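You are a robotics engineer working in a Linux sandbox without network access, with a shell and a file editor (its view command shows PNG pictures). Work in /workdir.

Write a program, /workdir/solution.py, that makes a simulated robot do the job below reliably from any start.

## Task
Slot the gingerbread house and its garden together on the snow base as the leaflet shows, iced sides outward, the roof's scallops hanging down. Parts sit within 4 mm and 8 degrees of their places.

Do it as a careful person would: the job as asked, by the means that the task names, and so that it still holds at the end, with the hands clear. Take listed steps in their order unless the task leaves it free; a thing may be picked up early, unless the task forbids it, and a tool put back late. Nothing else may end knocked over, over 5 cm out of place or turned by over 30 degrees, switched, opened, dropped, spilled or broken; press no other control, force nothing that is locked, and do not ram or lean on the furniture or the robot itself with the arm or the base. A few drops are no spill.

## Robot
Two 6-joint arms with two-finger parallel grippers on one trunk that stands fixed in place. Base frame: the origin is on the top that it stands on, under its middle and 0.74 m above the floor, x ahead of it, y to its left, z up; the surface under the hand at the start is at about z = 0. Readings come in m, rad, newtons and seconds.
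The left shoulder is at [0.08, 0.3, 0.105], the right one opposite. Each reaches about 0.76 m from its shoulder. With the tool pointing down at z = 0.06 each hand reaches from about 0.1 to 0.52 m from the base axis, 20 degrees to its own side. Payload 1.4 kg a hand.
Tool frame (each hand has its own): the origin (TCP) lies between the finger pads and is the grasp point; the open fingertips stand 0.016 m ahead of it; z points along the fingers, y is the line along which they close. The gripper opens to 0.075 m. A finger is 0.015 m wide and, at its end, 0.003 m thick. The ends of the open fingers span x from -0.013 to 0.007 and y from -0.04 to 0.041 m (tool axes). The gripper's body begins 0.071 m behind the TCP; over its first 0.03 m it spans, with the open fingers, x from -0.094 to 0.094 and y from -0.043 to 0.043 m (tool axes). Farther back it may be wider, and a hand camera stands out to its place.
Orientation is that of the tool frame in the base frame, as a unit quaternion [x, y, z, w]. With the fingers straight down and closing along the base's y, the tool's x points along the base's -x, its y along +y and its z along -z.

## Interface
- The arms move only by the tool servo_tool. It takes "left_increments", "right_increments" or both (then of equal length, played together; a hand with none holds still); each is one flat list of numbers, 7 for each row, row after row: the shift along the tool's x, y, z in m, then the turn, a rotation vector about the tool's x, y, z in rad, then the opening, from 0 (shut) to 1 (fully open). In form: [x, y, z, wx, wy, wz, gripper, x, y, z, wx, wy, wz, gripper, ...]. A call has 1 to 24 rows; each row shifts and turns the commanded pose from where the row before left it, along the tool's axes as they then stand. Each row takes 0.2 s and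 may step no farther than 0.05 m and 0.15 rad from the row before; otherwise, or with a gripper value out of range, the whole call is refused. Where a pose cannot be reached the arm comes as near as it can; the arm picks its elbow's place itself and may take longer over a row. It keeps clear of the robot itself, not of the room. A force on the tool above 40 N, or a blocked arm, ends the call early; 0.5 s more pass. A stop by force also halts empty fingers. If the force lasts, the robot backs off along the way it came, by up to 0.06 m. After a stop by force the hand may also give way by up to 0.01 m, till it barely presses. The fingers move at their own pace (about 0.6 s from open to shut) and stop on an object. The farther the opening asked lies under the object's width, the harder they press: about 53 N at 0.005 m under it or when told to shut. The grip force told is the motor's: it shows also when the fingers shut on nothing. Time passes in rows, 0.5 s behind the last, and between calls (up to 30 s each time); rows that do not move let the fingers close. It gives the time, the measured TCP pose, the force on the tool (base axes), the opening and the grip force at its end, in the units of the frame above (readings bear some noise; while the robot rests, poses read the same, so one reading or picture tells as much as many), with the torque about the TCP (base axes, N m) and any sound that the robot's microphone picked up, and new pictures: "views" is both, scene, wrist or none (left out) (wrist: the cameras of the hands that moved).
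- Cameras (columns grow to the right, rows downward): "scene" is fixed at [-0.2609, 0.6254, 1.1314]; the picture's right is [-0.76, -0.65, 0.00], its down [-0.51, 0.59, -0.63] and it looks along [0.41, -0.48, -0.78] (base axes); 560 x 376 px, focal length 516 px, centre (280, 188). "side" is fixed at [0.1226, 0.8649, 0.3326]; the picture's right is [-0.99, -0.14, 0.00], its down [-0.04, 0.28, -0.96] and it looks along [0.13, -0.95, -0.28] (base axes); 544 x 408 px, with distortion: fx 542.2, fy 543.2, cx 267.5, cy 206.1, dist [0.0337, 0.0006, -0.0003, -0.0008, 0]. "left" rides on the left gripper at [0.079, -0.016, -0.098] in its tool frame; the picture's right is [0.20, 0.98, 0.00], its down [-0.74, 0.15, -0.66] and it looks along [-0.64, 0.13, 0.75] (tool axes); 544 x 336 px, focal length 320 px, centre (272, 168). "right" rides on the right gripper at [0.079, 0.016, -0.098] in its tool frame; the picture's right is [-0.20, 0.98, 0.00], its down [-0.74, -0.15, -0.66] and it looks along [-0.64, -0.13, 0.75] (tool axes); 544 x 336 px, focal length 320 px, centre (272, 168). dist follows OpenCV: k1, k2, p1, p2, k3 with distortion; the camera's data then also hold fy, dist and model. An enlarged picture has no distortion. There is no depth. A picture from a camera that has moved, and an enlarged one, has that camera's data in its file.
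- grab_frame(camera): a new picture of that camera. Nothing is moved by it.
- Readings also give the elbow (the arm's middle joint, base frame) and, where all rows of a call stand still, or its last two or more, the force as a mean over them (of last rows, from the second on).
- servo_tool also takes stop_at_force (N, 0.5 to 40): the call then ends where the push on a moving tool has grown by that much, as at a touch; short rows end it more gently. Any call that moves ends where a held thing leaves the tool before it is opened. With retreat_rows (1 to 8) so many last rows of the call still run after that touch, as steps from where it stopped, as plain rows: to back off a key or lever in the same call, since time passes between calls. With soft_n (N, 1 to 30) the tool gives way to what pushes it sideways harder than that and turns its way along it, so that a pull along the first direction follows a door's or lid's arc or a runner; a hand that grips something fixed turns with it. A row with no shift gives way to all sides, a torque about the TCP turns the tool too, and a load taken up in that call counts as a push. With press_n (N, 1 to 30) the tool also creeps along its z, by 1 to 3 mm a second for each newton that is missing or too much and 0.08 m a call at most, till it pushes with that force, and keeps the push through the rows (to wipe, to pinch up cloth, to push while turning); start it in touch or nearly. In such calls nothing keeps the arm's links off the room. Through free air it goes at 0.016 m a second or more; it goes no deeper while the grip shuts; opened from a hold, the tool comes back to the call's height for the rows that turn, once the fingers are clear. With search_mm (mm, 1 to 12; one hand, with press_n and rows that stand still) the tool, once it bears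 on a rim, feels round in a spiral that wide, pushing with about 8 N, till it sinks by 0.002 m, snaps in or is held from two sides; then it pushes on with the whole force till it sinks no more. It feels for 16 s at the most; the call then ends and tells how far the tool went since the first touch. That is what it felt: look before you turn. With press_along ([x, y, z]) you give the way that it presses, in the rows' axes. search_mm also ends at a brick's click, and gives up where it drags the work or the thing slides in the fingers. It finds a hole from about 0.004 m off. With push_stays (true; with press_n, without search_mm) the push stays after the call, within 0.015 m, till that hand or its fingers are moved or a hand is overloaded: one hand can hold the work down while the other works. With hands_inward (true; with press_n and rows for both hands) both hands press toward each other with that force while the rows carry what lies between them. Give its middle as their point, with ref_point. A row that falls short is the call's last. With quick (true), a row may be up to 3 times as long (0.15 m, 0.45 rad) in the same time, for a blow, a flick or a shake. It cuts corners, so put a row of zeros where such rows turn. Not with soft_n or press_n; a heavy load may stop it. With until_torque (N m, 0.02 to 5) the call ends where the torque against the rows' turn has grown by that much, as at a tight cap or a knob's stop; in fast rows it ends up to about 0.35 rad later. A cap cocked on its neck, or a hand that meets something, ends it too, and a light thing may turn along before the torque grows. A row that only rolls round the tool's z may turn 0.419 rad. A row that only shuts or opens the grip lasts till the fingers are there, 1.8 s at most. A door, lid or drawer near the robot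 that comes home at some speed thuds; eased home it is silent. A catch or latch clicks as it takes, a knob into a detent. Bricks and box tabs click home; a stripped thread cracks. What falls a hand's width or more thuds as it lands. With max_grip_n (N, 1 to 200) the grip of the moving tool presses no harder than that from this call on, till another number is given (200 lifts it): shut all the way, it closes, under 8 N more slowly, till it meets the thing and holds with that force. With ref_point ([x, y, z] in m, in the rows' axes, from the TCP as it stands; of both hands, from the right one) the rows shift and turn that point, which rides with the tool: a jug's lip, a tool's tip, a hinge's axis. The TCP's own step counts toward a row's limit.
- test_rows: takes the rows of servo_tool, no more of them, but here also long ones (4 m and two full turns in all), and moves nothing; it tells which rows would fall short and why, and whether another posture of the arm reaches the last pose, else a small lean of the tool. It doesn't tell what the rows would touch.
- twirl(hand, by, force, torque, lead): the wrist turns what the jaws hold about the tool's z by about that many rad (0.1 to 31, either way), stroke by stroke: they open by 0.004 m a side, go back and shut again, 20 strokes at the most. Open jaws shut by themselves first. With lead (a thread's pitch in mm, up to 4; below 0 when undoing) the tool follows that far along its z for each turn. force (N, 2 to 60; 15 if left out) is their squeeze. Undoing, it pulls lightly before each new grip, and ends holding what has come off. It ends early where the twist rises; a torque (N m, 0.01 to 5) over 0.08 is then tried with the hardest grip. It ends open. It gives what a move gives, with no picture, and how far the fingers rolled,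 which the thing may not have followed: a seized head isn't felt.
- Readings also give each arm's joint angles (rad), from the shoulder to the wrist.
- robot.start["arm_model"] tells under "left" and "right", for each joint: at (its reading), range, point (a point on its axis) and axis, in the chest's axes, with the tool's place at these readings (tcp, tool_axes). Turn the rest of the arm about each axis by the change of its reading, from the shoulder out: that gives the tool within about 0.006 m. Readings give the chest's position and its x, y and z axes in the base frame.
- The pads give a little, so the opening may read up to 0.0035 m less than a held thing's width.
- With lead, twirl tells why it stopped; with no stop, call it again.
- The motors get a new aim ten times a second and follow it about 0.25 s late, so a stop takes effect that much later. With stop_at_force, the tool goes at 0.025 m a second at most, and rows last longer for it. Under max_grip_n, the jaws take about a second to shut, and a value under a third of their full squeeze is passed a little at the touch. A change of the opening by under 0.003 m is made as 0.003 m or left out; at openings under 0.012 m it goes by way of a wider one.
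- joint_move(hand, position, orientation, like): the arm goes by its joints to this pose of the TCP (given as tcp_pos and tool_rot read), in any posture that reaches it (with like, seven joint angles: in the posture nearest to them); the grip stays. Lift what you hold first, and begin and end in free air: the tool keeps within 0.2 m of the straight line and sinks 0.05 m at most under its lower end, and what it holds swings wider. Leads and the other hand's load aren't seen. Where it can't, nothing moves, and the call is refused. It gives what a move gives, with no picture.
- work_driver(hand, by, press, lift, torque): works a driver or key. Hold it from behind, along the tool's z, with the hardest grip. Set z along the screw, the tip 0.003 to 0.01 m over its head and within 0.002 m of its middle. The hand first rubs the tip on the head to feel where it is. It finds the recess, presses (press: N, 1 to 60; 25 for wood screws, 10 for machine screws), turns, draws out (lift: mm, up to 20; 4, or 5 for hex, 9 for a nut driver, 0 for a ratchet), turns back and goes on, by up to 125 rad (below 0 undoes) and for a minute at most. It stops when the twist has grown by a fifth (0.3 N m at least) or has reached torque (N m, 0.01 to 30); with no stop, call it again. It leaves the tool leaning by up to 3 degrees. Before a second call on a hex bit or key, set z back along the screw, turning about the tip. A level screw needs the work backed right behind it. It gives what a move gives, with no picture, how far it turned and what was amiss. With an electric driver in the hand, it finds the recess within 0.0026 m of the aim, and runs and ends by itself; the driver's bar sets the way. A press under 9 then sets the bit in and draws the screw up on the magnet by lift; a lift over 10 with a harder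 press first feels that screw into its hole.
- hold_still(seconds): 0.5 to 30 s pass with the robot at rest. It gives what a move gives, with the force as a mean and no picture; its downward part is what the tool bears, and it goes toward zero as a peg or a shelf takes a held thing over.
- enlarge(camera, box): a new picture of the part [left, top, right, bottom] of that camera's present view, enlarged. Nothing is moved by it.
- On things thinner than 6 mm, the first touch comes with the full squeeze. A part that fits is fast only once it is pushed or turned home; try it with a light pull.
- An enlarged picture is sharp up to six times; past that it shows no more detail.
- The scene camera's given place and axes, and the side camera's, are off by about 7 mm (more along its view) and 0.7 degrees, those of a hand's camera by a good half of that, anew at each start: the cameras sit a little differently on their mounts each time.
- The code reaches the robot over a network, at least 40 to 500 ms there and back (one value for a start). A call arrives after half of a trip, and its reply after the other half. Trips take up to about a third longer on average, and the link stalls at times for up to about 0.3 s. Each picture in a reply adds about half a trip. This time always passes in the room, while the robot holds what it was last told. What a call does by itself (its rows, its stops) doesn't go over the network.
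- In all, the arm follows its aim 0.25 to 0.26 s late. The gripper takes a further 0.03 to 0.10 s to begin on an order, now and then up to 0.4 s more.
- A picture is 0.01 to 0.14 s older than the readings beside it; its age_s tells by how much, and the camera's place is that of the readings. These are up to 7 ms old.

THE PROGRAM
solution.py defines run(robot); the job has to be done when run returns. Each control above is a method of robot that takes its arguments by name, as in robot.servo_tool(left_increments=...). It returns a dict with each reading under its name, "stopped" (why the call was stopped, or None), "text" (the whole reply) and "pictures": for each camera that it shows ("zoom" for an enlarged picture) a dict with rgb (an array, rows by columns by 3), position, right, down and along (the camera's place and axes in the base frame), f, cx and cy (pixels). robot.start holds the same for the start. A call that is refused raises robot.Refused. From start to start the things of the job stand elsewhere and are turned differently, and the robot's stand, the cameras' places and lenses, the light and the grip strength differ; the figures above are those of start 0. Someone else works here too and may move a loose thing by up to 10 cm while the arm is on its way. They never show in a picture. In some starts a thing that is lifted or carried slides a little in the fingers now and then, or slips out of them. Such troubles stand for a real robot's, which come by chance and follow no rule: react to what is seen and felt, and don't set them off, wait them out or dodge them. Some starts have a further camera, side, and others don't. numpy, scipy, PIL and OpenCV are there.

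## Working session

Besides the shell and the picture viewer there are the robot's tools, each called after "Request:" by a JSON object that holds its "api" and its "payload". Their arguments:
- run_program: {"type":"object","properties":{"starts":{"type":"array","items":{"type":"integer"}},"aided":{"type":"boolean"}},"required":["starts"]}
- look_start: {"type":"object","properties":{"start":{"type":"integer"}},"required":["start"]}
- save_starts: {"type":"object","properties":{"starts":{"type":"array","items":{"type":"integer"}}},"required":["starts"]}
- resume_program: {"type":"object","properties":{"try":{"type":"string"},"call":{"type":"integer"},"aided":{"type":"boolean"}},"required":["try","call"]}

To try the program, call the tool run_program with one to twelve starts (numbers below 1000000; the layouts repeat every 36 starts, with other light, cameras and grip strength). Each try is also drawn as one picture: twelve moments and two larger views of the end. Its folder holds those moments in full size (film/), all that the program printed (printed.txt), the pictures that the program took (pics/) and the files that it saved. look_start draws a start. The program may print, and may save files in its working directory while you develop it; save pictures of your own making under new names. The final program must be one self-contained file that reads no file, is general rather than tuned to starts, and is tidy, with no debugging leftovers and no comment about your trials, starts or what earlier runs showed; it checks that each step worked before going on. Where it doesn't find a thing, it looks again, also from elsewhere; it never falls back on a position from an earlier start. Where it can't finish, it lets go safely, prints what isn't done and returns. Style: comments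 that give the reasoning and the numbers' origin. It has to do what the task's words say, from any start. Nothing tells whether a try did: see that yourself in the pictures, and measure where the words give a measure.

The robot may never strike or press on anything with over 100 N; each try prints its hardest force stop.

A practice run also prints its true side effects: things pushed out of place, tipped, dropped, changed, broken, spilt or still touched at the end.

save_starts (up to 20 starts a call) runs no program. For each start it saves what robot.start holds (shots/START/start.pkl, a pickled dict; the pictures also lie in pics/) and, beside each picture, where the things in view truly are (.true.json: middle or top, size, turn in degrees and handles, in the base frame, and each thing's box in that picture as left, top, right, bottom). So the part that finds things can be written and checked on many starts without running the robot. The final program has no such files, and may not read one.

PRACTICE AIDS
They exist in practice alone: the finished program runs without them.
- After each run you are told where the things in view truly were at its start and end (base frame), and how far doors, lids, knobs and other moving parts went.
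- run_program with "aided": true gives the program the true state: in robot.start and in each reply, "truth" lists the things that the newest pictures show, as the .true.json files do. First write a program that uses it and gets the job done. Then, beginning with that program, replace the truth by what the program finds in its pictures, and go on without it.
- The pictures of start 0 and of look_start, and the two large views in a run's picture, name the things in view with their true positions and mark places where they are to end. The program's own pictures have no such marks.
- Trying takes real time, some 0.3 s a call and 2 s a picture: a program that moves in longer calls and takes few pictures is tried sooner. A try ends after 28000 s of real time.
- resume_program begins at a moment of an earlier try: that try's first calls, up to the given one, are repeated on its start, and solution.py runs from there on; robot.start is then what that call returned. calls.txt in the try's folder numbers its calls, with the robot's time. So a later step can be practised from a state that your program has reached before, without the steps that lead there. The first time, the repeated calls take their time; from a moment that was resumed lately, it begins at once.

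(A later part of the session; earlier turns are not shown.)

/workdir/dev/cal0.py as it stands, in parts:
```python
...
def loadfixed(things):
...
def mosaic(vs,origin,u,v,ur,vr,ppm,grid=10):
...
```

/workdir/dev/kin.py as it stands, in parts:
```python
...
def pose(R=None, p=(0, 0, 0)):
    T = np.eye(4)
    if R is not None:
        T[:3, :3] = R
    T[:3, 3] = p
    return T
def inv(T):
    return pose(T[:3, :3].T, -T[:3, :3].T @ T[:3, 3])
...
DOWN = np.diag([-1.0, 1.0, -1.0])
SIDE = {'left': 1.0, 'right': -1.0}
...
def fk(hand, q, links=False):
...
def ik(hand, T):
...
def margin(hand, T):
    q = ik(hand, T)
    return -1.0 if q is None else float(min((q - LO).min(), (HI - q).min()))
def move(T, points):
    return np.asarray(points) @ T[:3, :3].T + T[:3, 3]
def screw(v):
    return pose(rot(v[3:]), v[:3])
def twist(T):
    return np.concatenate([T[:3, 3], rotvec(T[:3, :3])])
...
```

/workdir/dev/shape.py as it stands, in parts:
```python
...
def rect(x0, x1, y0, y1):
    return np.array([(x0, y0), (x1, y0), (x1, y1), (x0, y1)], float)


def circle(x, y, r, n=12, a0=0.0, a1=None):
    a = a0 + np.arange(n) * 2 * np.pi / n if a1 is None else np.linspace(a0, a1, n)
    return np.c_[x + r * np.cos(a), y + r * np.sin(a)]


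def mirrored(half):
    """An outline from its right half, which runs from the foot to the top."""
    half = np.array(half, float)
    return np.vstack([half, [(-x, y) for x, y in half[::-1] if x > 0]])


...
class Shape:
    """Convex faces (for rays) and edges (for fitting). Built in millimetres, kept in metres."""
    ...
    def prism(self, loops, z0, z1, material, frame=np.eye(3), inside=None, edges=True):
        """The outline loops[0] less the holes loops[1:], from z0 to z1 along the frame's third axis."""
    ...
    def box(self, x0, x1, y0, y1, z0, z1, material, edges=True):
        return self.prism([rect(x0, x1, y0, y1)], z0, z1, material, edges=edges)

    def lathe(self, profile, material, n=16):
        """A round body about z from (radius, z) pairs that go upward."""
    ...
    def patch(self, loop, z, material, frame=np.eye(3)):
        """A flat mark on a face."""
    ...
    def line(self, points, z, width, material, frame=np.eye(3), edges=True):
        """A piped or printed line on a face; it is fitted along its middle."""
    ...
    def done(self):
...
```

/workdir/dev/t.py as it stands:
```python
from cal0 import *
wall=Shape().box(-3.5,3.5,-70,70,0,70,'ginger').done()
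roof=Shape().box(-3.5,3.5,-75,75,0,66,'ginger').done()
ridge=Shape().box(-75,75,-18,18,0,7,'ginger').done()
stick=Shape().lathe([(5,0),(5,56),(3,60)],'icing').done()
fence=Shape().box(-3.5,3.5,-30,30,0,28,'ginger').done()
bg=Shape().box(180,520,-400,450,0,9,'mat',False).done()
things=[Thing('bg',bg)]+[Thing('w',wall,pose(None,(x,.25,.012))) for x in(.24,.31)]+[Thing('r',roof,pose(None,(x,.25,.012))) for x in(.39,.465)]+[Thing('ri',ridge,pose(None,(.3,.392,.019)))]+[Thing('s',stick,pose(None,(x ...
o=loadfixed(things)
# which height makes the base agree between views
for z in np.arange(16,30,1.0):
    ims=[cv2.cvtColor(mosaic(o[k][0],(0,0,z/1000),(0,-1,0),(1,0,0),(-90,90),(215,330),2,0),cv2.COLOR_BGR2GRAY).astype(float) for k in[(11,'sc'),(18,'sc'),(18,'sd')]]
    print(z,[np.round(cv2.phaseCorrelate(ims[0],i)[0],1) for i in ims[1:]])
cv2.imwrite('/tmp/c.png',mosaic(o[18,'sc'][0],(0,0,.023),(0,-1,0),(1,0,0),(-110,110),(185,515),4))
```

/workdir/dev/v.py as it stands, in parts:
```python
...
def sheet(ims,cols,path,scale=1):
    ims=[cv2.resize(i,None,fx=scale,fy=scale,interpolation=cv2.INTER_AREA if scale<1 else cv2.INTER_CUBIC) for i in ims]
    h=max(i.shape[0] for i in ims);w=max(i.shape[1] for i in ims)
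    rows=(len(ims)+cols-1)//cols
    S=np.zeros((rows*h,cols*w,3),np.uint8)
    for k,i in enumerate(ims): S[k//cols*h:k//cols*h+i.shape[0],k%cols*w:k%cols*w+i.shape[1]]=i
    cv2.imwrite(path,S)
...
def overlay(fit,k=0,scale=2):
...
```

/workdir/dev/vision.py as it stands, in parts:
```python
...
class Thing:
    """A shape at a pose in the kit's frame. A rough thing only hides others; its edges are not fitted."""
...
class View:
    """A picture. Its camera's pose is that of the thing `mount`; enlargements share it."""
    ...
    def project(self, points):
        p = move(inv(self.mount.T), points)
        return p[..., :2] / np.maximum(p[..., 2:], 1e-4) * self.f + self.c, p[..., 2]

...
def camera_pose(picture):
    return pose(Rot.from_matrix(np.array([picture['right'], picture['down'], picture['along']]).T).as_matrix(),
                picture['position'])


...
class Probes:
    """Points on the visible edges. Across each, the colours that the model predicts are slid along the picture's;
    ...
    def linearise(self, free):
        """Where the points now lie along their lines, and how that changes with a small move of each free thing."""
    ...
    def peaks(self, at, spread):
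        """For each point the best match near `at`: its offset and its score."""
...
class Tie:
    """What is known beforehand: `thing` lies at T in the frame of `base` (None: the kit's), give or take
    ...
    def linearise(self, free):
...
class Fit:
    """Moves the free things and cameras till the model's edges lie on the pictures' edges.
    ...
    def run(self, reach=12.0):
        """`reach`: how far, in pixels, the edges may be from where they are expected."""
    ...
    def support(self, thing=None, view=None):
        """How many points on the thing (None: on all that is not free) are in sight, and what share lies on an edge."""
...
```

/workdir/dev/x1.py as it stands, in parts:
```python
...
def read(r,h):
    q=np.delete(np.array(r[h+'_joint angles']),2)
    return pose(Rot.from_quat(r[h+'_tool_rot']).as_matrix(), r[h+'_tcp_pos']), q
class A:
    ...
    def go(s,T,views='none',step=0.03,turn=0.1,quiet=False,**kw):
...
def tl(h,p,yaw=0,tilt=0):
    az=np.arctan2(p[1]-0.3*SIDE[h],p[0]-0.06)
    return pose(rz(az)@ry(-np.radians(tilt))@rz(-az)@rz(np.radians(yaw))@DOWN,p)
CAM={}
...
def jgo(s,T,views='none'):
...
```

View /tmp/c.png

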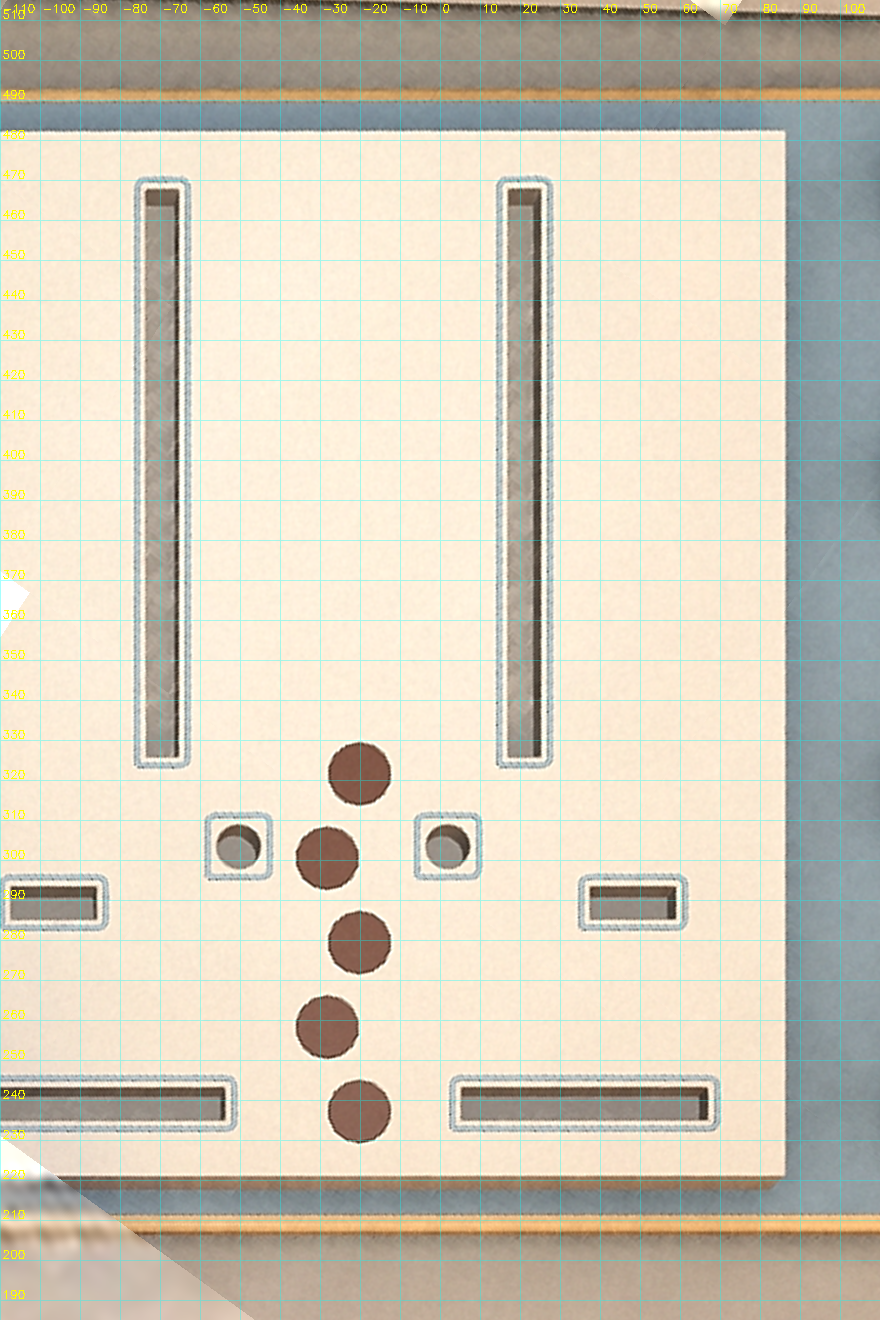

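```bash
cd /workdir/dev && python3 - <<'E'
src=open('t.py').read().split('# which')[0]
exec(src)
a=mosaic(o[18,'sc'][0],(0,0,.022),(0,-1,0),(1,0,0),(-460,-130),(195,505),2.4)
b=mosaic(o[18,'sc'][0],(0,0,.022),(0,-1,0),(1,0,0),(70,420),(195,505),2.4)
cv2.imwrite('/tmp/c.png',np.hstack([a,b]))
for name,(ur,vr) in dict(rack=((115,285),(222,236)),stick=((330,360),(365,380)),mat=((330,410),(200,290)),).items():
  for z in np.arange(6,34,2.0):
    ims=[cv2.cvtColor(mosaic(o[k][0],(0,0,z/1000),(0,-1,0),(1,0,0),ur,vr,3,0),cv2.COLOR_BGR2LAB)[...,2].astype(float) for k in[(11,'sc'),(18,'sc'),(11,'sd')]]
    print(name,z,[round(np.corrcoef(ims[0].ravel(),i.ravel())[0,1],2) for i in ims[1:]],end=' | ')
  print()
log=pickle.load(open('../runs/006_start11/log.pkl','rb'))
V=o[11,'sc'][0]
g=mosaic(V,(.3965,-.2,.012),(0,-1,0),(0,0,1),(-80,80),(0,122),5)
w=mosaic(V,(.2365,.25,.012),(0,-1,0),(0,0,1),(-80,80),(0,75),5)
r=mosaic(V,(.3865,.25,.012),(0,-1,0),(0,0,1),(-80,80),(0,70),5)
g2=mosaic(V,(.4715,-.2,.012),(0,-1,0),(0,0,1),(-80,80),(50,122),5)
t=mosaic(V,(.3165,-.155,.012),(0,-1,0),(0,0,1),(-40,120),(0,80),5)
f=mosaic(V,(.2365,-.155,.012),(0,-1,0),(0,0,1),(-40,120),(0,42),5)
cv2.imwrite('/tmp/d.png',np.hstack([np.vstack([g,g2,f,np.zeros((0,800,3),np.uint8)])[:1125],np.vstack([w,r,t])]))
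E
```

```text
11 sc [-0.0059  0.0027 -0.0045  0.0055  0.0098 -0.0111] (1460, 0.5267123287671233)
11 sd [-0.0041  0.0023  0.0011  0.0039  0.0026 -0.0074] (1795, 0.5877437325905293)
18 sc [0.005  0.0025 0.0085 0.0037 0.0032 0.0091] (1395, 0.6222222222222222)
18 sd [ 0.0037  0.003  -0.0035  0.0014  0.0035  0.0016] (1692, 0.4308510638297872)
rack 6.0 [np.float64(0.86), np.float64(0.62)] | rack 8.0 [np.float64(0.92), np.float64(0.68)] | rack 10.0 [np.float64(0.95), np.float64(0.72)] | rack 12.0 [np.float64(0.97), np.float64(0.75)] | rack 14.0 [np.float64(0.96), np.float64(0.76)] | rack 16.0 [np.float64(0.94), np.float64(0.76)] | rack 18.0 [np.float64(0.9), np.float64(0.73)] | rack 20.0 [np.float64(0.86), np.float64(0.68)] | rack 22.0 [np.float64(0.82), np.float64(0.62)] | rack 24.0 [np.float64(0.76), np.float64(0.58)] | rack 26.0 [np.float64(0.72), np.float64(0.59)] | rack 28.0 [np.float64(0.7), np.float64(0.45)] | rack 30.0 [np.float64(0.67), np.float64(0.3)] | rack 32.0 [np.float64(0.63), np.float64(0.22)] | 
stick 6.0 [np.float64(0.86), np.float64(0.31)] | stick 8.0 [np.float64(0.87), np.float64(0.39)] | stick 10.0 [np.float64(0.87), np.float64(0.46)] | stick 12.0 [np.float64(0.85), np.float64(0.54)] | stick 14.0 [np.float64(0.77), np.float64(0.65)] | stick 16.0 [np.float64(0.61), np.float64(0.5)] | stick 18.0 [np.float64(0.64), np.float64(0.5)] | stick 20.0 [np.float64(0.7), np.float64(0.55)] | stick 22.0 [np.float64(0.75), np.float64(0.54)] | stick 24.0 [np.float64(0.8), np.float64(0.51)] | stick 26.0 [np.float64(0.86), np.float64(0.5)] | stick 28.0 [np.float64(0.93), np.float64(0.4)] | stick 30.0 [np.float64(0.99), np.float64(0.16)] | stick 32.0 [np.float64(0.96), np.float64(0.73)] | 
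mat 6.0 [np.float64(0.86), np.float64(0.06)] | mat 8.0 [np.float64(0.9), np.float64(0.15)] | mat 10.0 [np.float64(0.94), np.float64(0.27)] | mat 12.0 [np.float64(0.95), np.float64(0.41)] | mat 14.0 [np.float64(0.95), np.float64(0.56)] | mat 16.0 [np.float64(0.93), np.float64(0.63)] | mat 18.0 [np.float64(0.9), np.float64(0.63)] | mat 20.0 [np.float64(0.86), np.float64(0.62)] | mat 22.0 [np.float64(0.82), np.float64(0.6)] | mat 24.0 [np.float64(0.78), np.float64(0.58)] | mat 26.0 [np.float64(0.75), np.float64(0.55)] | mat 28.0 [np.float64(0.72), np.float64(0.52)] | mat 30.0 [np.float64(0.71), np.float64(0.5)] | mat 32.0 [np.float64(0.69), np.float64(0.49)] | 
```

View /tmp/c.png

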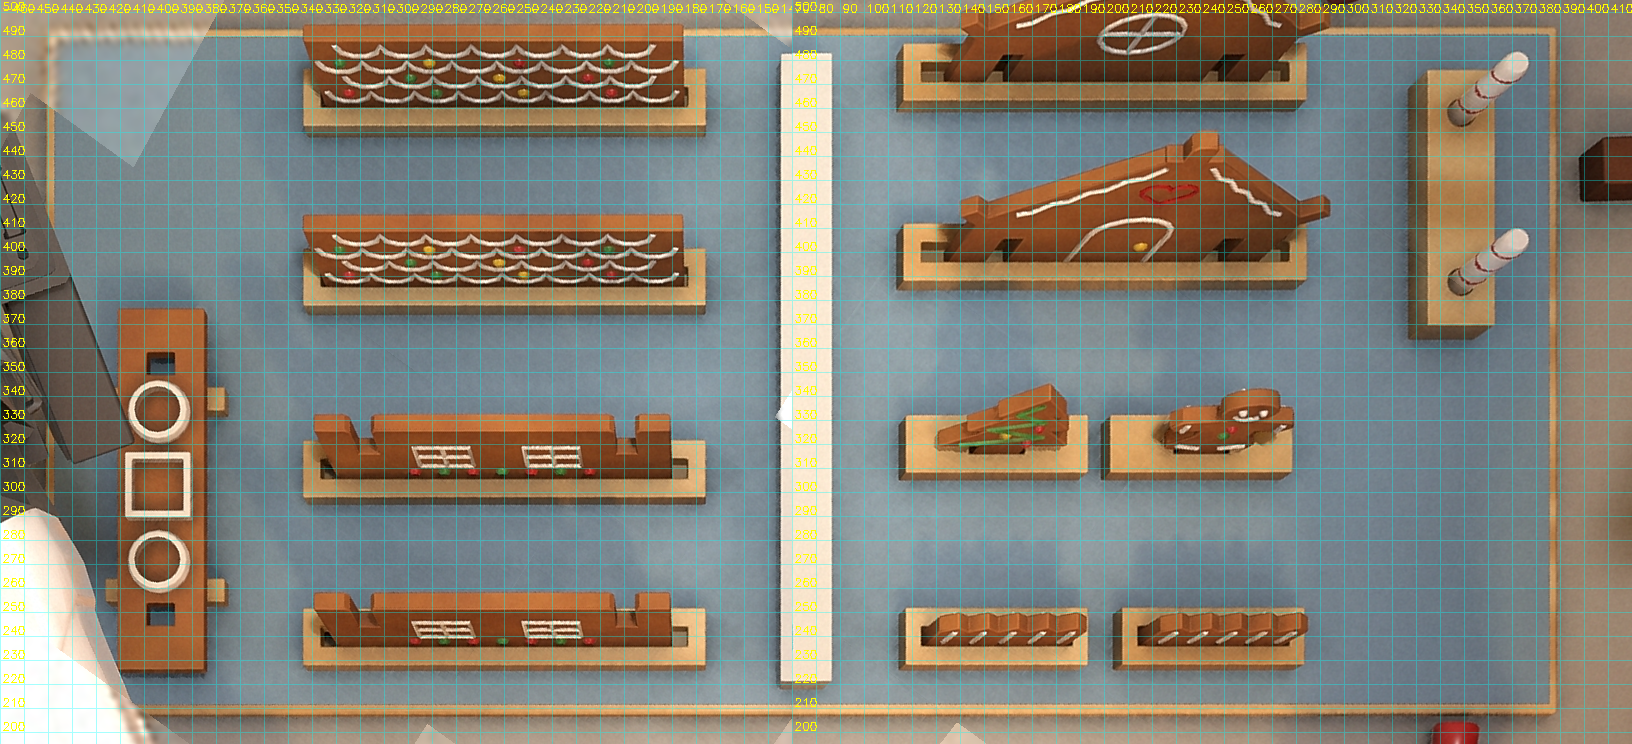

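View /tmp/d.png

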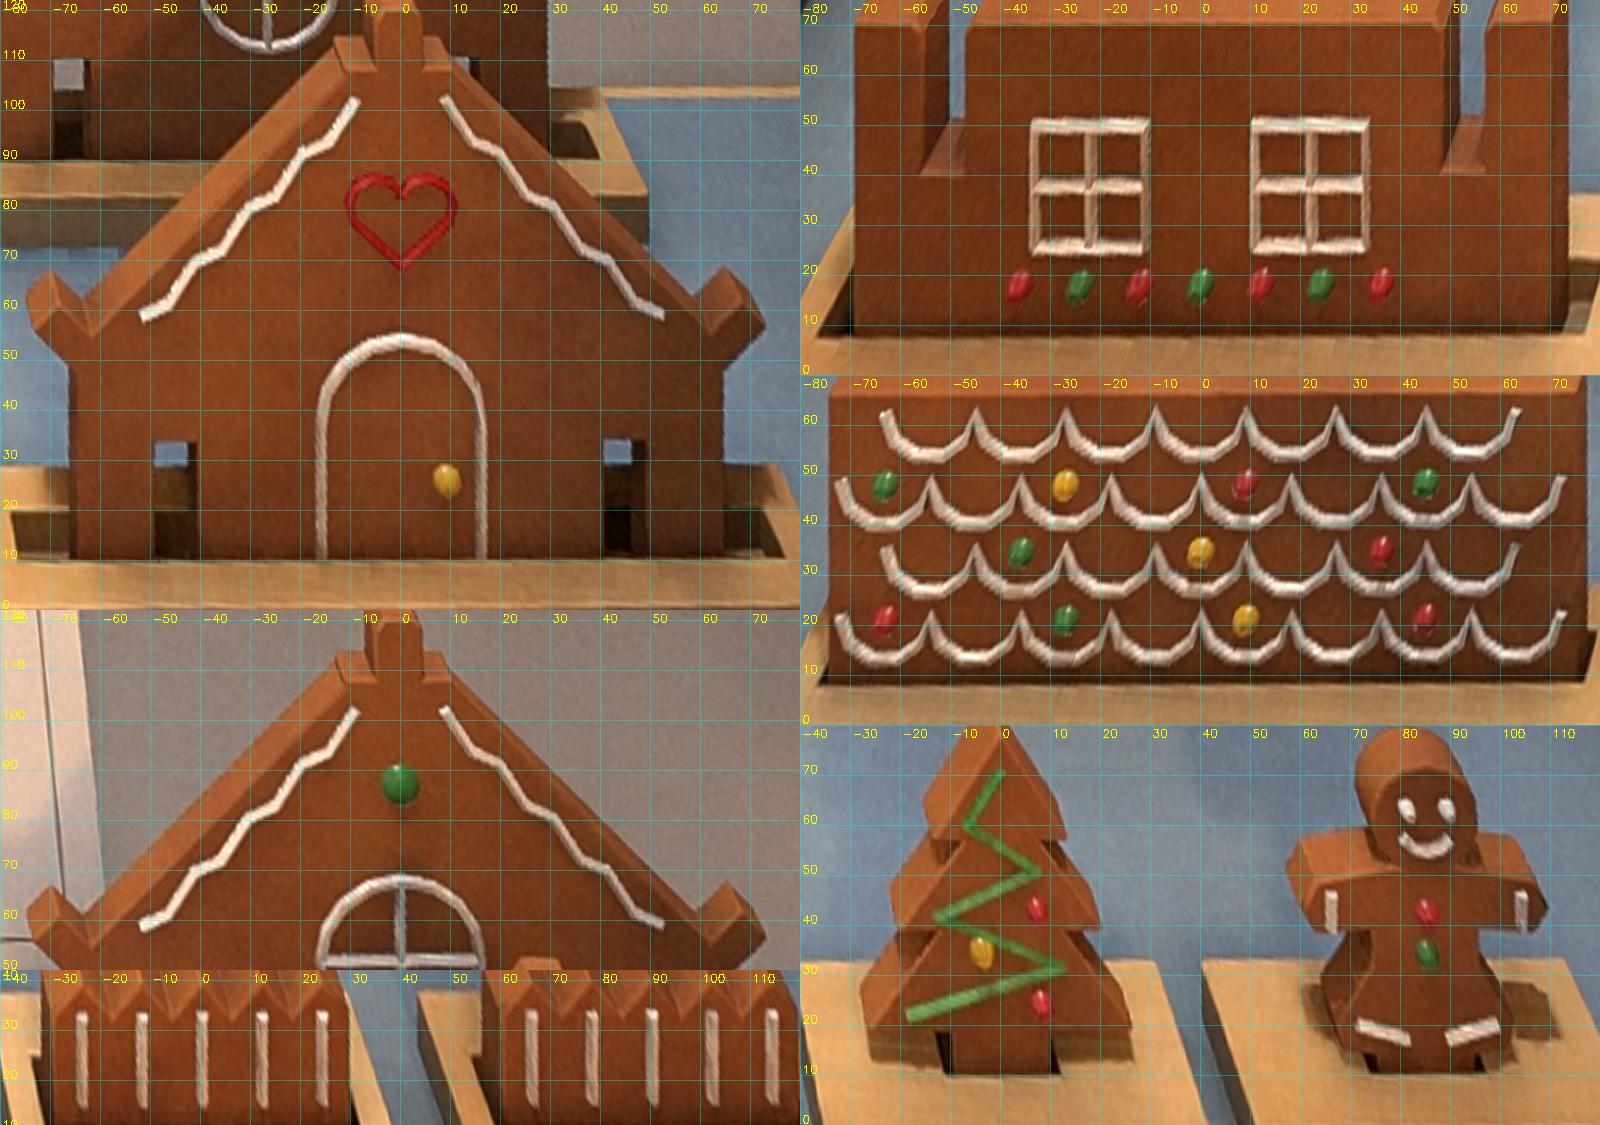

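```bash
cd /workdir
cd dev && cat > model0.py <<'E'
from vision import *
P=dict(bx0=220,bx1=480,by=25,bw=110,bz=28.5,depth=11,slot=8.6,hx=392,wall_y=45,wlen=71,rimgap=2.0,rimw=1.3,
 sx=301,sy=26,sr=5.7,fx=287,fy=72,flen=11,ex=237,ey=60,elen=31,dx0=236,dstep=21,dy=4,dr=7.8,
 tx0=207,tx1=493,ty0=-385,ty1=445,tw=3,tz=12,
 rz=22,rw=11.5,rs=4.3,rl=83,rsl=76,gl=83,gsl=76,sl=38,ssl=11,fl=38,fsl=31,pz=30,pw=14,pl=53,pr=5.7,
 nx=52,nw=4.3,nv=40,nc=1.5,gw=65,gn=45,gnw=4.3,gnv=34,gs=49,l1=73.5,l2=69,l3=62,lv=54.5,sh=108,shu=8.5,peg=4.5,pc=1.5,
 hl=4.5,hw=5.7,hx2=52,ring=31,ro=12.7,ri=10,so=13.5,si=11,rh=14,rth=7,ux=40,uw=5,ul=25,
 t1=27,t1v=19,t2=13,t2v=39,t3=20,t4=8,t4v=57,t5=13,tab=10,fv=30.5,ice=0.7,wu=22,ww=11,wv0=24,wv1=49,
 sc0=62.5,scs=13.6,scr=9,dw=16,dv=37.5,wr=16,wc=51)
FRONT=np.array([[0,0,-1.],[-1,0,0],[0,1,0]])
def build(P):
    class p: pass
    p.__dict__
    for k,v in P.items(): setattr(p,k,v)
    def plate(loop): return Shape().prism([loop],-3.5,3.5,'ginger',FRONT)
    def ice(s,pts,m='icing',w=2.0): s.line(np.array(pts,float),3.5+p.ice,w,m,FRONT)
    wall=plate(mirrored([(70,0),(70,70),(p.nx+p.nw+p.nc,70),(p.nx+p.nw,70-p.nc),(p.nx+p.nw,p.nv),(p.nx-p.nw,p.nv),(p.nx-p.nw,70-p.nc),(p.nx-p.nw-p.nc,70)]))
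    for u in(-p.wu,p.wu):
        for d in(-1,0,1):
            ice(wall,[(u+d*p.ww,p.wv0),(u+d*p.ww,p.wv1)]);v=(p.wv0+p.wv1)/2+d*(p.wv1-p.wv0)/2;ice(wall,[(u-p.ww,v),(u+p.ww,v)])
    def gable():
        a=p.l3+p.lv
        g=plate(mirrored([(p.gn-p.gnw,0),(p.gn-p.gnw,p.gnv),(p.gn+p.gnw,p.gnv),(p.gn+p.gnw,0),(p.gw,0),(p.gw,p.gs),(p.l1,p.gs+p.l1-p.gw),(p.l2,p.lv+p.l2-p.l3),(p.l3,p.lv),(p.shu,p.sh),(p.peg,p.sh),(p.peg,118-p.pc),(p.peg-p.pc,118)]))
        for s in(-1,1): ice(g,[(s*u,v) for u,v in[(9,101),(14,93.5),(20,90),(25,82.5),(30.5,79.5),(35.5,72),(41,69),(46.5,60.5),(52,57.5)]])
        return g
    door=gable();ice(door,np.vstack([[(p.dw,2)],circle(0,p.dv,p.dw,9,0,np.pi),[(-p.dw,2)]]))
    win=gable();ice(win,circle(0,p.wc,p.wr,17,0,2*np.pi));ice(win,[(-p.wr,p.wc),(p.wr,p.wc)]);ice(win,[(0,p.wc-p.wr),(0,p.wc+p.wr)])
    roof=plate(rect(-75,75,0,66))
    for r in range(4):
        for u in np.arange(-54-9*(r%2),64,18)[:7+r%2]: ice(roof,circle(u,p.sc0-p.scs*r,p.scr,5,np.pi,2*np.pi))
    tree=plate(mirrored([(p.tab,0),(p.tab,p.t1v),(p.t1,p.t1v),(p.t2,p.t2v),(p.t3,p.t2v),(p.t4,p.t4v),(p.t5,p.t4v),(0,76)]))
    ice(tree,[(0,69.5),(-7,59),(7.5,49.5),(-13,41),(13,30.5),(-19,21)],'green')
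    man=plate(mirrored([(10,0),(10,14),(16,15),(18,20),(10,35),(11,39),(23,39),(25,44),(23,48.5),(6,50),(9.8,56),(10,62),(6.5,67),(0,69)]))
    fence=plate(mirrored([(30,0),(30,p.fv),(24,36),(18,p.fv),(12,36),(6,p.fv),(0,36)]))
    for u in range(-24,25,12): ice(fence,[(u,14),(u,32)])
    ridge=Shape().prism([rect(-75,75,-18,18)]+[rect(s*p.hx2-p.hl,s*p.hx2+p.hl,-p.hw,p.hw) for s in(-1,1)],0,p.rth,'ginger')
    for s in(-1,1): ridge.prism([circle(s*p.ring,0,p.ro,16),circle(s*p.ring,0,p.ri,16)],p.rth,p.rh,'icing')
    ridge.prism([rect(-p.so,p.so,-p.so,p.so),rect(-p.si,p.si,-p.si,p.si)],p.rth,p.rh,'icing')
    stick=Shape().lathe([(5,0),(5,56),(3,60)],'icing')
    base=Shape()
    slots=[]
    for s in(-1,1):
        slots+=[(p.hx,p.by+s*p.wall_y,p.wlen,p.slot/2),(p.fx,p.by+s*p.fy,p.slot/2,p.flen),(p.ex,p.by+s*p.ey,p.slot/2,p.elen),(p.sx,p.by+s*p.sy,p.sr,p.sr)]
    holes=[circle(x,y,a,12) if a==b else rect(x-a,x+a,y-b,y+b) for x,y,a,b in slots]
    out=rect(p.bx0,p.bx1,p.by-p.bw,p.by+p.bw)
    base.prism([out]+holes,9,p.bz,'snow',inside='hollow')
    for x,y,a,b in slots:
        base.patch(rect(x-a,x+a,y-b,y+b),p.bz-p.depth,'hollow')
        r=rect(x-a-p.rimgap,x+a+p.rimgap,y-b-p.rimgap,y+b+p.rimgap);base.line(np.vstack([r,r[:1]]),p.bz+.1,p.rimw,'rim')
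    for k in range(5): base.patch(circle(p.dx0+k*p.dstep,p.by-p.dy*(-1)**k,p.dr,16),p.bz+.1,'dot')
    board=Shape().prism([rect(p.tx0,p.tx1,p.ty0,p.ty1),rect(p.tx0+p.tw,p.tx1-p.tw,p.ty0+p.tw,p.ty1-p.tw)],0,p.tz,'wood').box(p.tx0+p.tw,p.tx1-p.tw,p.ty0+p.tw,p.ty1-p.tw,0,9,'mat',False)
    def rack(x,y,l,sl): board.prism([rect(x-p.rw,x+p.rw,y-l,y+l),rect(x-p.rs,x+p.rs,y-sl,y+sl)],9,p.rz,'wood').box(x-p.rs,x+p.rs,y-sl,y+sl,9,12,'wood',False)
    for x in(240,310,390,465): rack(x,250,p.rl,p.rsl)
    for x in(400,475): rack(x,-200,p.gl,p.gsl)
    for y in(-155,-240): rack(320,y,p.sl,p.ssl)
    for y in(-155,-245): rack(240,y,p.fl,p.fsl)
    board.prism([rect(420-p.pl,420+p.pl,-345-p.pw,-345+p.pw)]+[circle(x,-345,p.pr) for x in(385,455)],9,p.pz,'wood')
    for s in(-1,1): board.box(300+s*p.ux-p.uw,300+s*p.ux+p.uw,392-p.ul,392+p.ul,9,19,'wood')
    for s in(wall,door,win,roof,tree,man,fence,ridge,stick,base,board): s.done()
    def at(x,y,z=12): return pose(None,np.array([x,y,z])/1000)
    return [Thing('base',base),Thing('board',board),Thing('w',wall,at(240,250)),Thing('w',wall,at(310,250)),Thing('r',roof,at(390,250)),Thing('r',roof,at(465,250)),Thing('door',door,at(400,-200)),Thing('win',win,at(475,-200)),
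      Thing('tree',tree,at(320,-155)),Thing('man',man,at(320,-240)),Thing('f',fence,at(240,-155)),Thing('f',fence,at(240,-245)),Thing('ridge',ridge,at(300,392,19)),Thing('s',stick,at(385,-345)),Thing('s',stick,at(455,-345))]
E
cat > cal1.py <<'E'
from cal0 import *
from model0 import *
import json,os
if os.path.exists('P.json'): P.update(json.load(open('P.json')))
things=build(P)
o=loadfixed(things)
groups=[(vs[1:],vs[0].mount) for k,(vs,f) in o.items()]
log=pickle.load(open('../runs/006_start11/log.pkl','rb'))
fits=[]
for tag in['base1','base2','wall','wall2','roof','ridge','ridge2','ride','door','win','tree','fence','stick','lside']:
    ps=[l[2] for l in log if l[0]==tag]
    cam=Thing('cam',None,camera_pose(ps[0]));T0=cam.T.copy();vs=[View(p,cam) for p in ps]
    tie=[Tie(cam,None,T0,[.007,.007,.007,.04,.04,.04])]
    f=Fit([(vs[0],things)],[cam],tie).run(40)
    f=Fit([(v,things) for v in vs[1:]],[cam],tie).run(5);fits.append(f)
    print(tag,twist(inv(T0)@cam.T)*[1e3,1e3,1e3,57,57,57],f.support())
    if f.support()[1]>.3: groups.append((vs[1:],cam))
sheet([overlay(f,0,1) for f in fits[:12]],3,'/tmp/c.png')
keys=list(P)
for it in range(4):
    things=build(P);alt=[build({**P,k:P[k]+.01}) for k in keys]
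    n=len(keys);H=np.eye(n+6*len(groups))*1e-6;H[:n,:n]=np.eye(n)/3**2;g=np.zeros(len(H))
    for gi,(vs,cam) in enumerate(groups):
        for v in vs:
            p=Probes(v,things,8,1,(),1500)
            if not len(p.px): continue
            at,Jc=p.linearise([cam]);J=np.zeros((len(at),len(H)));J[:,n+6*gi:n+6*gi+6]=Jc
            for k in np.unique(p.owner):
                m=p.owner==k;E=things[k].shape.edges;a=E[:,0];d=E[:,1]-a
                s=np.clip(np.einsum('nek,ek->ne',p.local[m][:,None]-a,d)/(d*d).sum(1),0,1)
                e=np.linalg.norm(p.local[m][:,None]-a-s[...,None]*d,axis=2).argmin(1);s=s[np.arange(len(e)),e]
                for j in range(n):
                    E2=alt[j][k].shape.edges
                    if np.array_equal(E2,E): continue
                    q=E2[e,0]+s[:,None]*(E2[e,1]-E2[e,0])
                    J[m,j]=np.einsum('ij,ij->i',p.normal[m],v.project(move(things[k].T,q))[0]-p.px[m])/.01
            sp=[3,2,1.5,1][it]
            found,score=p.peaks(at,sp);w=score**6/(1+((found-at)/sp)**2)**2
            H+=J.T@(J*w[:,None]);g+=J.T@(w*(found-at))
    C=np.linalg.inv(H);d=C@g*1.3
    for j,k in enumerate(keys): P[k]+=d[j]
    for gi,(vs,cam) in enumerate(groups): cam.T=cam.T@screw(d[n+6*gi:n+6*gi+6])
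print(' '.join(f'{k}={P[k]:.2f}'+(f'(±{np.sqrt(C[j,j]):.1f})' if C[j,j]>.15**2 else '') for j,k in enumerate(keys)))
json.dump(P,open('P.json','w'))
E
rm -f P.json; time python3 cal1.py; python3 cal1.py | tail -15
```

```text
11 sc [-0.0082  0.0047 -0.0047  0.0077  0.0121 -0.0096] (4400, 0.5197727272727273)
11 sd [-0.0003 -0.0005  0.005   0.0002 -0.0023 -0.0044] (4200, 0.5714285714285714)
18 sc [0.0057 0.0053 0.0092 0.0062 0.0024 0.0099] (4355, 0.6181400688863375)
18 sd [ 0.0046 -0.0018 -0.0017 -0.0034  0.0022  0.0013] (4338, 0.5308898109727985)
base1 [14.026  -1.2839  6.8007  0.5365 -5.071   0.2905] (861, 0.5005807200929152)
base2 [ 7.7318 -7.0787  9.9069 -0.7988 -4.591   0.3811] (921, 0.41259500542888167)
wall [-0.8096 -0.4005  6.8515 -2.9189 -2.5686  0.0744] (888, 0.3738738738738739)
wall2 [ 3.3622 -4.824   9.5605 -3.1637 -2.6386  0.9087] (976, 0.382172131147541)
roof [ 6.726  -3.7278  9.4099 -2.6139 -3.2211  1.0857] (997, 0.34503510531594783)
ridge [15.0034  2.0291 12.1073 -3.4251 -4.6533  1.0032] (847, 0.6080283353010626)
ridge2 [ 9.7521 -4.908   3.4503 -3.2151 -3.9379 -0.7785] (731, 0.4062927496580027)
ride [-5.9065  8.324  18.6022 -1.9969 -0.7152  2.8832] (908, 0.4052863436123348)
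door [ 0.8899  0.4006 -5.8937 -1.3321 -1.3969 -2.0779] (906, 0.33885209713024284)
win [ 1.7881 -1.0239 -5.4505 -1.0292 -1.0721 -1.8142] (484, 0.384297520661157)
tree [ 0.4967  1.0953 -3.904  -1.2765 -1.5225 -1.7843] (989, 0.3488372093023256)
fence [-0.9812  0.9396 -3.3249 -1.5071 -1.3468 -1.8272] (979, 0.21450459652706844)
stick [ 2.7904  1.5923 -2.1016  0.0729 -1.0715 -1.4886] (441, 0.21315192743764172)
lside [ 3.0226  6.2726 -2.1241  3.2248 -1.4253 -1.8295] (935, 0.4299465240641711)
bx0=220.14 bx1=480.11 by=24.98 bw=109.90 bz=26.91 depth=9.81 slot=8.44 hx=394.92 wall_y=44.94 wlen=70.79 rimgap=1.71 rimw=1.30(±3.0) sx=302.02 sy=25.99 sr=5.70 fx=287.99 fy=72.02 flen=10.80 ex=238.00 ey=59.97 elen=30.85 dx0=236.01 dstep=21.01 dy=4.00 dr=8.05 tx0=210.11 tx1=492.70(±0.2) ty0=-394.89(±0.2) ty1=445.13 tw=4.05 tz=8.35 rz=20.72 rw=11.82 rs=4.36 rl=83.93 rsl=76.69 gl=83.84 gsl=76.65 sl=37.94 ssl=11.88 fl=37.82 fsl=31.68(±0.2) pz=26.53 pw=13.73 pl=52.75 pr=3.82(±3.0) nx=52.07 nw=4.44 nv=39.80 nc=1.98 gw=64.64 gn=45.04 gnw=4.33 gnv=31.95 gs=45.10 l1=73.52 l2=68.49 l3=62.07 lv=52.56 sh=106.27 shu=8.76 peg=4.97 pc=2.29 hl=4.65 hw=5.87 hx2=52.03 ring=31.07 ro=12.32 ri=9.62 so=13.41 si=10.69 rh=13.98 rth=7.98 ux=40.03 uw=4.76 ul=24.82 t1=26.76 t1v=16.44(±0.2) t2=11.86(±0.4) t2v=36.60(±0.2) t3=20.57 t4=6.63(±0.4) t4v=54.41(±0.2) t5=13.58 tab=11.20(±0.2) fv=30.06 ice=0.37 wu=22.04 ww=11.05 wv0=26.19 wv1=50.36 sc0=63.20 scs=13.52 scr=9.27 dw=16.05 dv=36.43 wr=16.04 wc=50.55
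base1 [12.6363 -1.3618  8.8683  0.6476 -4.7655  0.3661] (857, 0.4959159859976663)
base2 [ 7.2021 -6.9973 11.8409 -0.8352 -4.6323  0.35  ] (910, 0.6868131868131868)
wall [-1.2036 -0.9958  6.9806 -2.9554 -2.4045  0.2595] (872, 0.6376146788990825)
wall2 [ 2.8121 -4.5548  9.432  -2.9928 -2.4358  1.1324] (979, 0.7119509703779366)
roof [ 5.726  -4.1468  9.2417 -2.787  -2.902   1.1994] (993, 0.6586102719033232)
ridge [14.8965  6.4192 13.9688 -1.7595 -4.5733  0.7988] (842, 0.7458432304038005)
ridge2 [ 9.6337  8.1486  7.843   0.1283 -3.6523 -1.3459] (729, 0.8189300411522634)
ride [-5.9477  6.4037 19.3198 -2.175  -0.7715  2.8493] (898, 0.6659242761692651)
door [ 0.4151  1.2262 -4.4754 -0.8699 -1.4368 -1.7943] (911, 0.4434687156970362)
win [ 2.6135 -2.5841 -4.2986 -1.1885 -1.4608 -1.8182] (485, 0.6536082474226804)
tree [ 0.2543 -0.2326 -3.6701 -1.2485 -1.5505 -1.751 ] (990, 0.602020202020202)
fence [-0.5815 -0.9651 -2.7725 -1.6364 -1.4333 -1.9963] (976, 0.2694672131147541)
stick [ 2.9916  0.377  -6.1436 -0.1895 -1.4108 -1.7745] (392, 0.41581632653061223)
lside [ 2.7783  4.3262 -3.9306  2.9416 -1.3707 -1.8232] (931, 0.6756176154672395)
bx0=220.14 bx1=480.11 by=24.99 bw=109.90 bz=26.91 depth=9.83 slot=8.45 hx=394.91 wall_y=44.95 wlen=70.80 rimgap=1.55 rimw=1.30(±3.0) sx=302.02 sy=25.99 sr=5.70 fx=287.99 fy=72.03 flen=10.80 ex=238.00 ey=59.98 elen=30.86 dx0=236.00 dstep=21.01 dy=4.00 dr=8.05 tx0=210.17 tx1=491.38(±0.3) ty0=-394.89 ty1=445.12 tw=4.15 tz=7.85 rz=20.72 rw=11.82 rs=4.36 rl=83.93 rsl=76.68 gl=83.85 gsl=76.65 sl=37.93 ssl=11.85 fl=37.83 fsl=31.68(±0.2) pz=26.52 pw=13.73 pl=52.74 pr=3.82(±3.0) nx=52.06 nw=4.45 nv=39.80 nc=1.87 gw=64.65 gn=45.04 gnw=4.33 gnv=31.95 gs=45.09 l1=73.54 l2=68.52 l3=62.11 lv=52.54 sh=106.30 shu=8.64 peg=4.99 pc=2.46 hl=4.65 hw=5.87 hx2=52.02 ring=31.08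 ro=12.20 ri=9.62 so=13.41 si=10.69 rh=13.98 rth=7.97 ux=40.02 uw=4.76 ul=24.84 t1=26.74 t1v=16.48(±0.2) t2=11.63(±0.4) t2v=36.67(±0.2) t3=20.54 t4=6.51(±0.4) t4v=54.41(±0.2) t5=13.57 tab=11.19(±0.2) fv=30.05 ice=0.37 wu=22.04 ww=11.05 wv0=26.18 wv1=50.36 sc0=63.19 scs=13.52 scr=9.27 dw=16.05 dv=36.40 wr=16.04 wc=50.54
real	0m59.377s
user	1m12.845s
sys	0m0.932s
```

View /tmp/c.png

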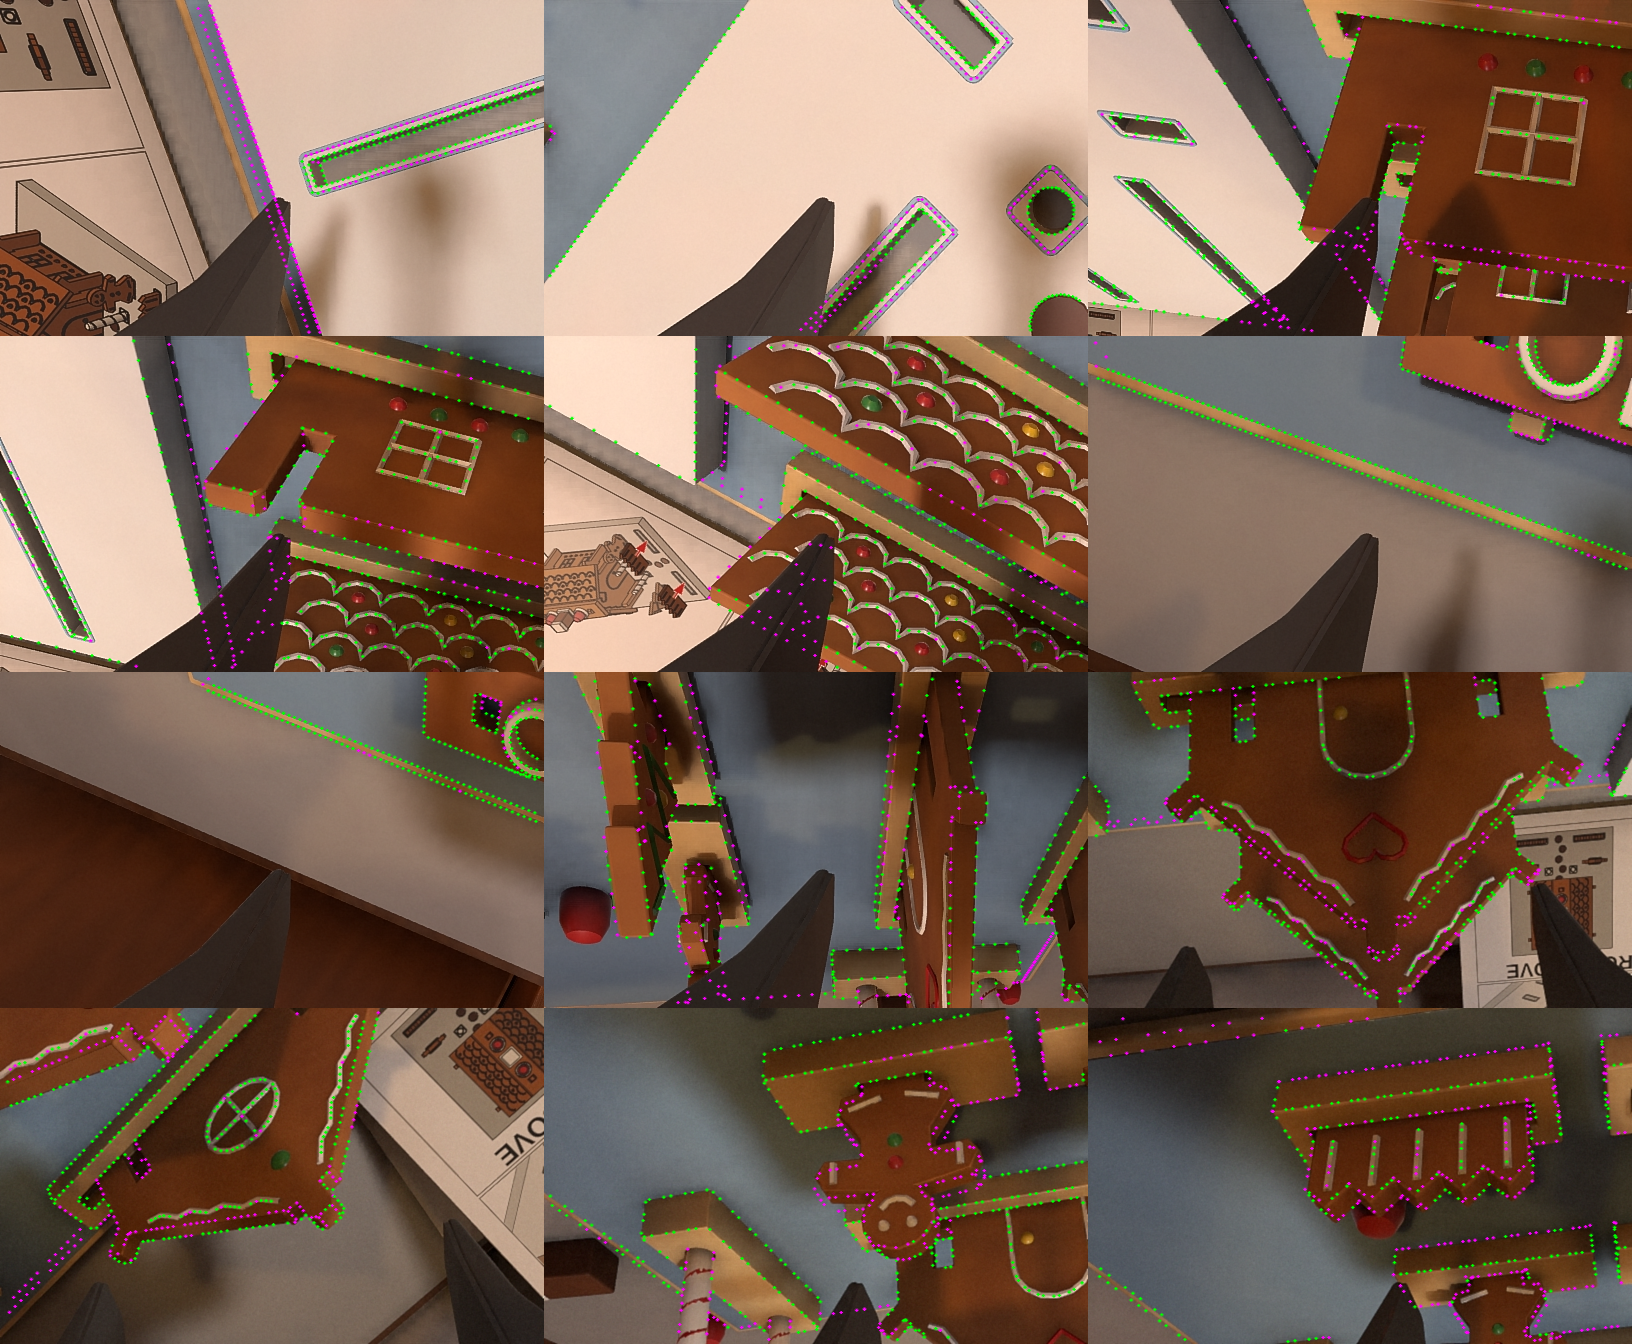

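```bash
cd /workdir/dev && cat > x2.py <<'E'
import pickle
def run(robot):
    L=A(robot,'left');R=A(robot,'right');AR={'left':L,'right':R}
    L.cmd=pose(DOWN,(0.4,0.295,0.13));R.cmd=pose(DOWN,(0.4,-0.295,0.13))
    park={'left':tl('left',(0.25,0.36,0.25),10,30),'right':tl('right',(0.25,-0.36,0.25),-10,30)}
    L.go(tl('left',(0.38,0.30,0.22),0,30));R.go(tl('right',(0.38,-0.30,0.22),0,30))
    L.jgo(park['left']);R.jgo(park['right'])
    log=[]
    def rd(r): return {k:v for k,v in r.items() if k not in('pictures','text')}
    def zoom(h,tag,x,z,r):
        p=robot.start['pictures'][h];H,W=p['rgb'].shape[:2]
        d=np.array(x)-p['position'];u=d@p['right']/(d@p['along'])*p['f']+p['cx'];v=d@p['down']/(d@p['along'])*p['f']+p['cy']
        u=int(np.clip(u-W/z/2,0,W-W/z));v=int(np.clip(v-H/z/2,0,H-H/z))
        log.append((tag,h,robot.enlarge(camera=h,box=[u,v,u+int(W/z),v+int(H/z)])['pictures']['zoom'],rd(r)))
    p=np.array([.33,-.04,.2]);los=p-robot.start['pictures']['scene']['position'];los/=np.linalg.norm(los)
    z=np.array([los[1],-los[0],0]);z/=np.linalg.norm(z)
    for tag,x in(('alongx',los),('alongy',np.cross(los,z)),('alongy2',-np.cross(los,z))):
        T=pose(np.array([x,np.cross(z,x),z]).T,p)
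        if margin('left',T)<.03: print('no',tag,ik('left',T));continue
        for g in(1,.3,0):
            L.g=g;L.jgo(T);r=L.jgo(T,'wrist');r=L.jgo(T,'wrist')
            log.append((tag+str(g),'left',r['pictures']['left'],rd(r)))
            if g!=.3: zoom('scene',tag+str(g),p-z*.05,3.6,r)
            if g==1: zoom('scene',tag+'w',p-z*.14,1.8,r)
    L.g=1;L.jgo(park['left'])
    rng=np.random.default_rng(1)
    for h in AR:
        a=AR[h];n=0
        while n<30:
            q=np.array([rng.uniform(-.1,1.0),rng.uniform(-.3,.9),rng.uniform(.7,2.1),rng.uniform(.5,1.45),rng.uniform(.7,2.4),rng.uniform(-1.9,1.9)])
            T=fk(h,q);C=T@CAM[h]
            def ok(T):
                pts=move(T,[[0,.04,.016],[0,-.04,.016],[.094,0,-.07],[-.094,0,-.07],[.11,0,-.1],[-.044,0,-.17]])
                return pts[:,2].min()>.165 and pts[:,0].max()<.47 and (pts[:,1]*SIDE[h]).min()>-.08 and np.abs(pts[:,1]).max()<.42 and pts[:,0].min()>.12
            d=C[:3,:3]@[0,-.2,1];hit=C[:3,3]-d*(C[2,3]-.03)/d[2]
            if not ok(T) or T[2,3]>.25 or d[2]>-.5 or not(.25<hit[0]<.46 and -.3<hit[1]<.33): continue
            q0=ik(h,a.cmd)
            if not all(ok(fk(h,q0+(q-q0)*s)) for s in np.linspace(.1,1,10)): continue
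            a.jgo(T);r=a.jgo(T,'wrist');log.append(('pose',h,r['pictures'][h],rd(r),q,q0));n+=1
            if n%6==0:
                for k in range(4):
                    q0=ik(h,a.cmd);q2=q+(-1)**k*.05*rng.choice([-1,1],6) if k%2==0 else q
                    a.jgo(fk(h,q2));r=a.jgo(fk(h,q2),'wrist');log.append(('near',h,r['pictures'][h],rd(r),q2,q0))
        a.go(tl(h,(0.3,0.2*SIDE[h],0.24),0,35));a.jgo(park[h])
    pickle.dump(log,open('log.pkl','wb'))
E
cat kin.py x1.py x2.py > ../solution.py
```

```text
(no output)
```

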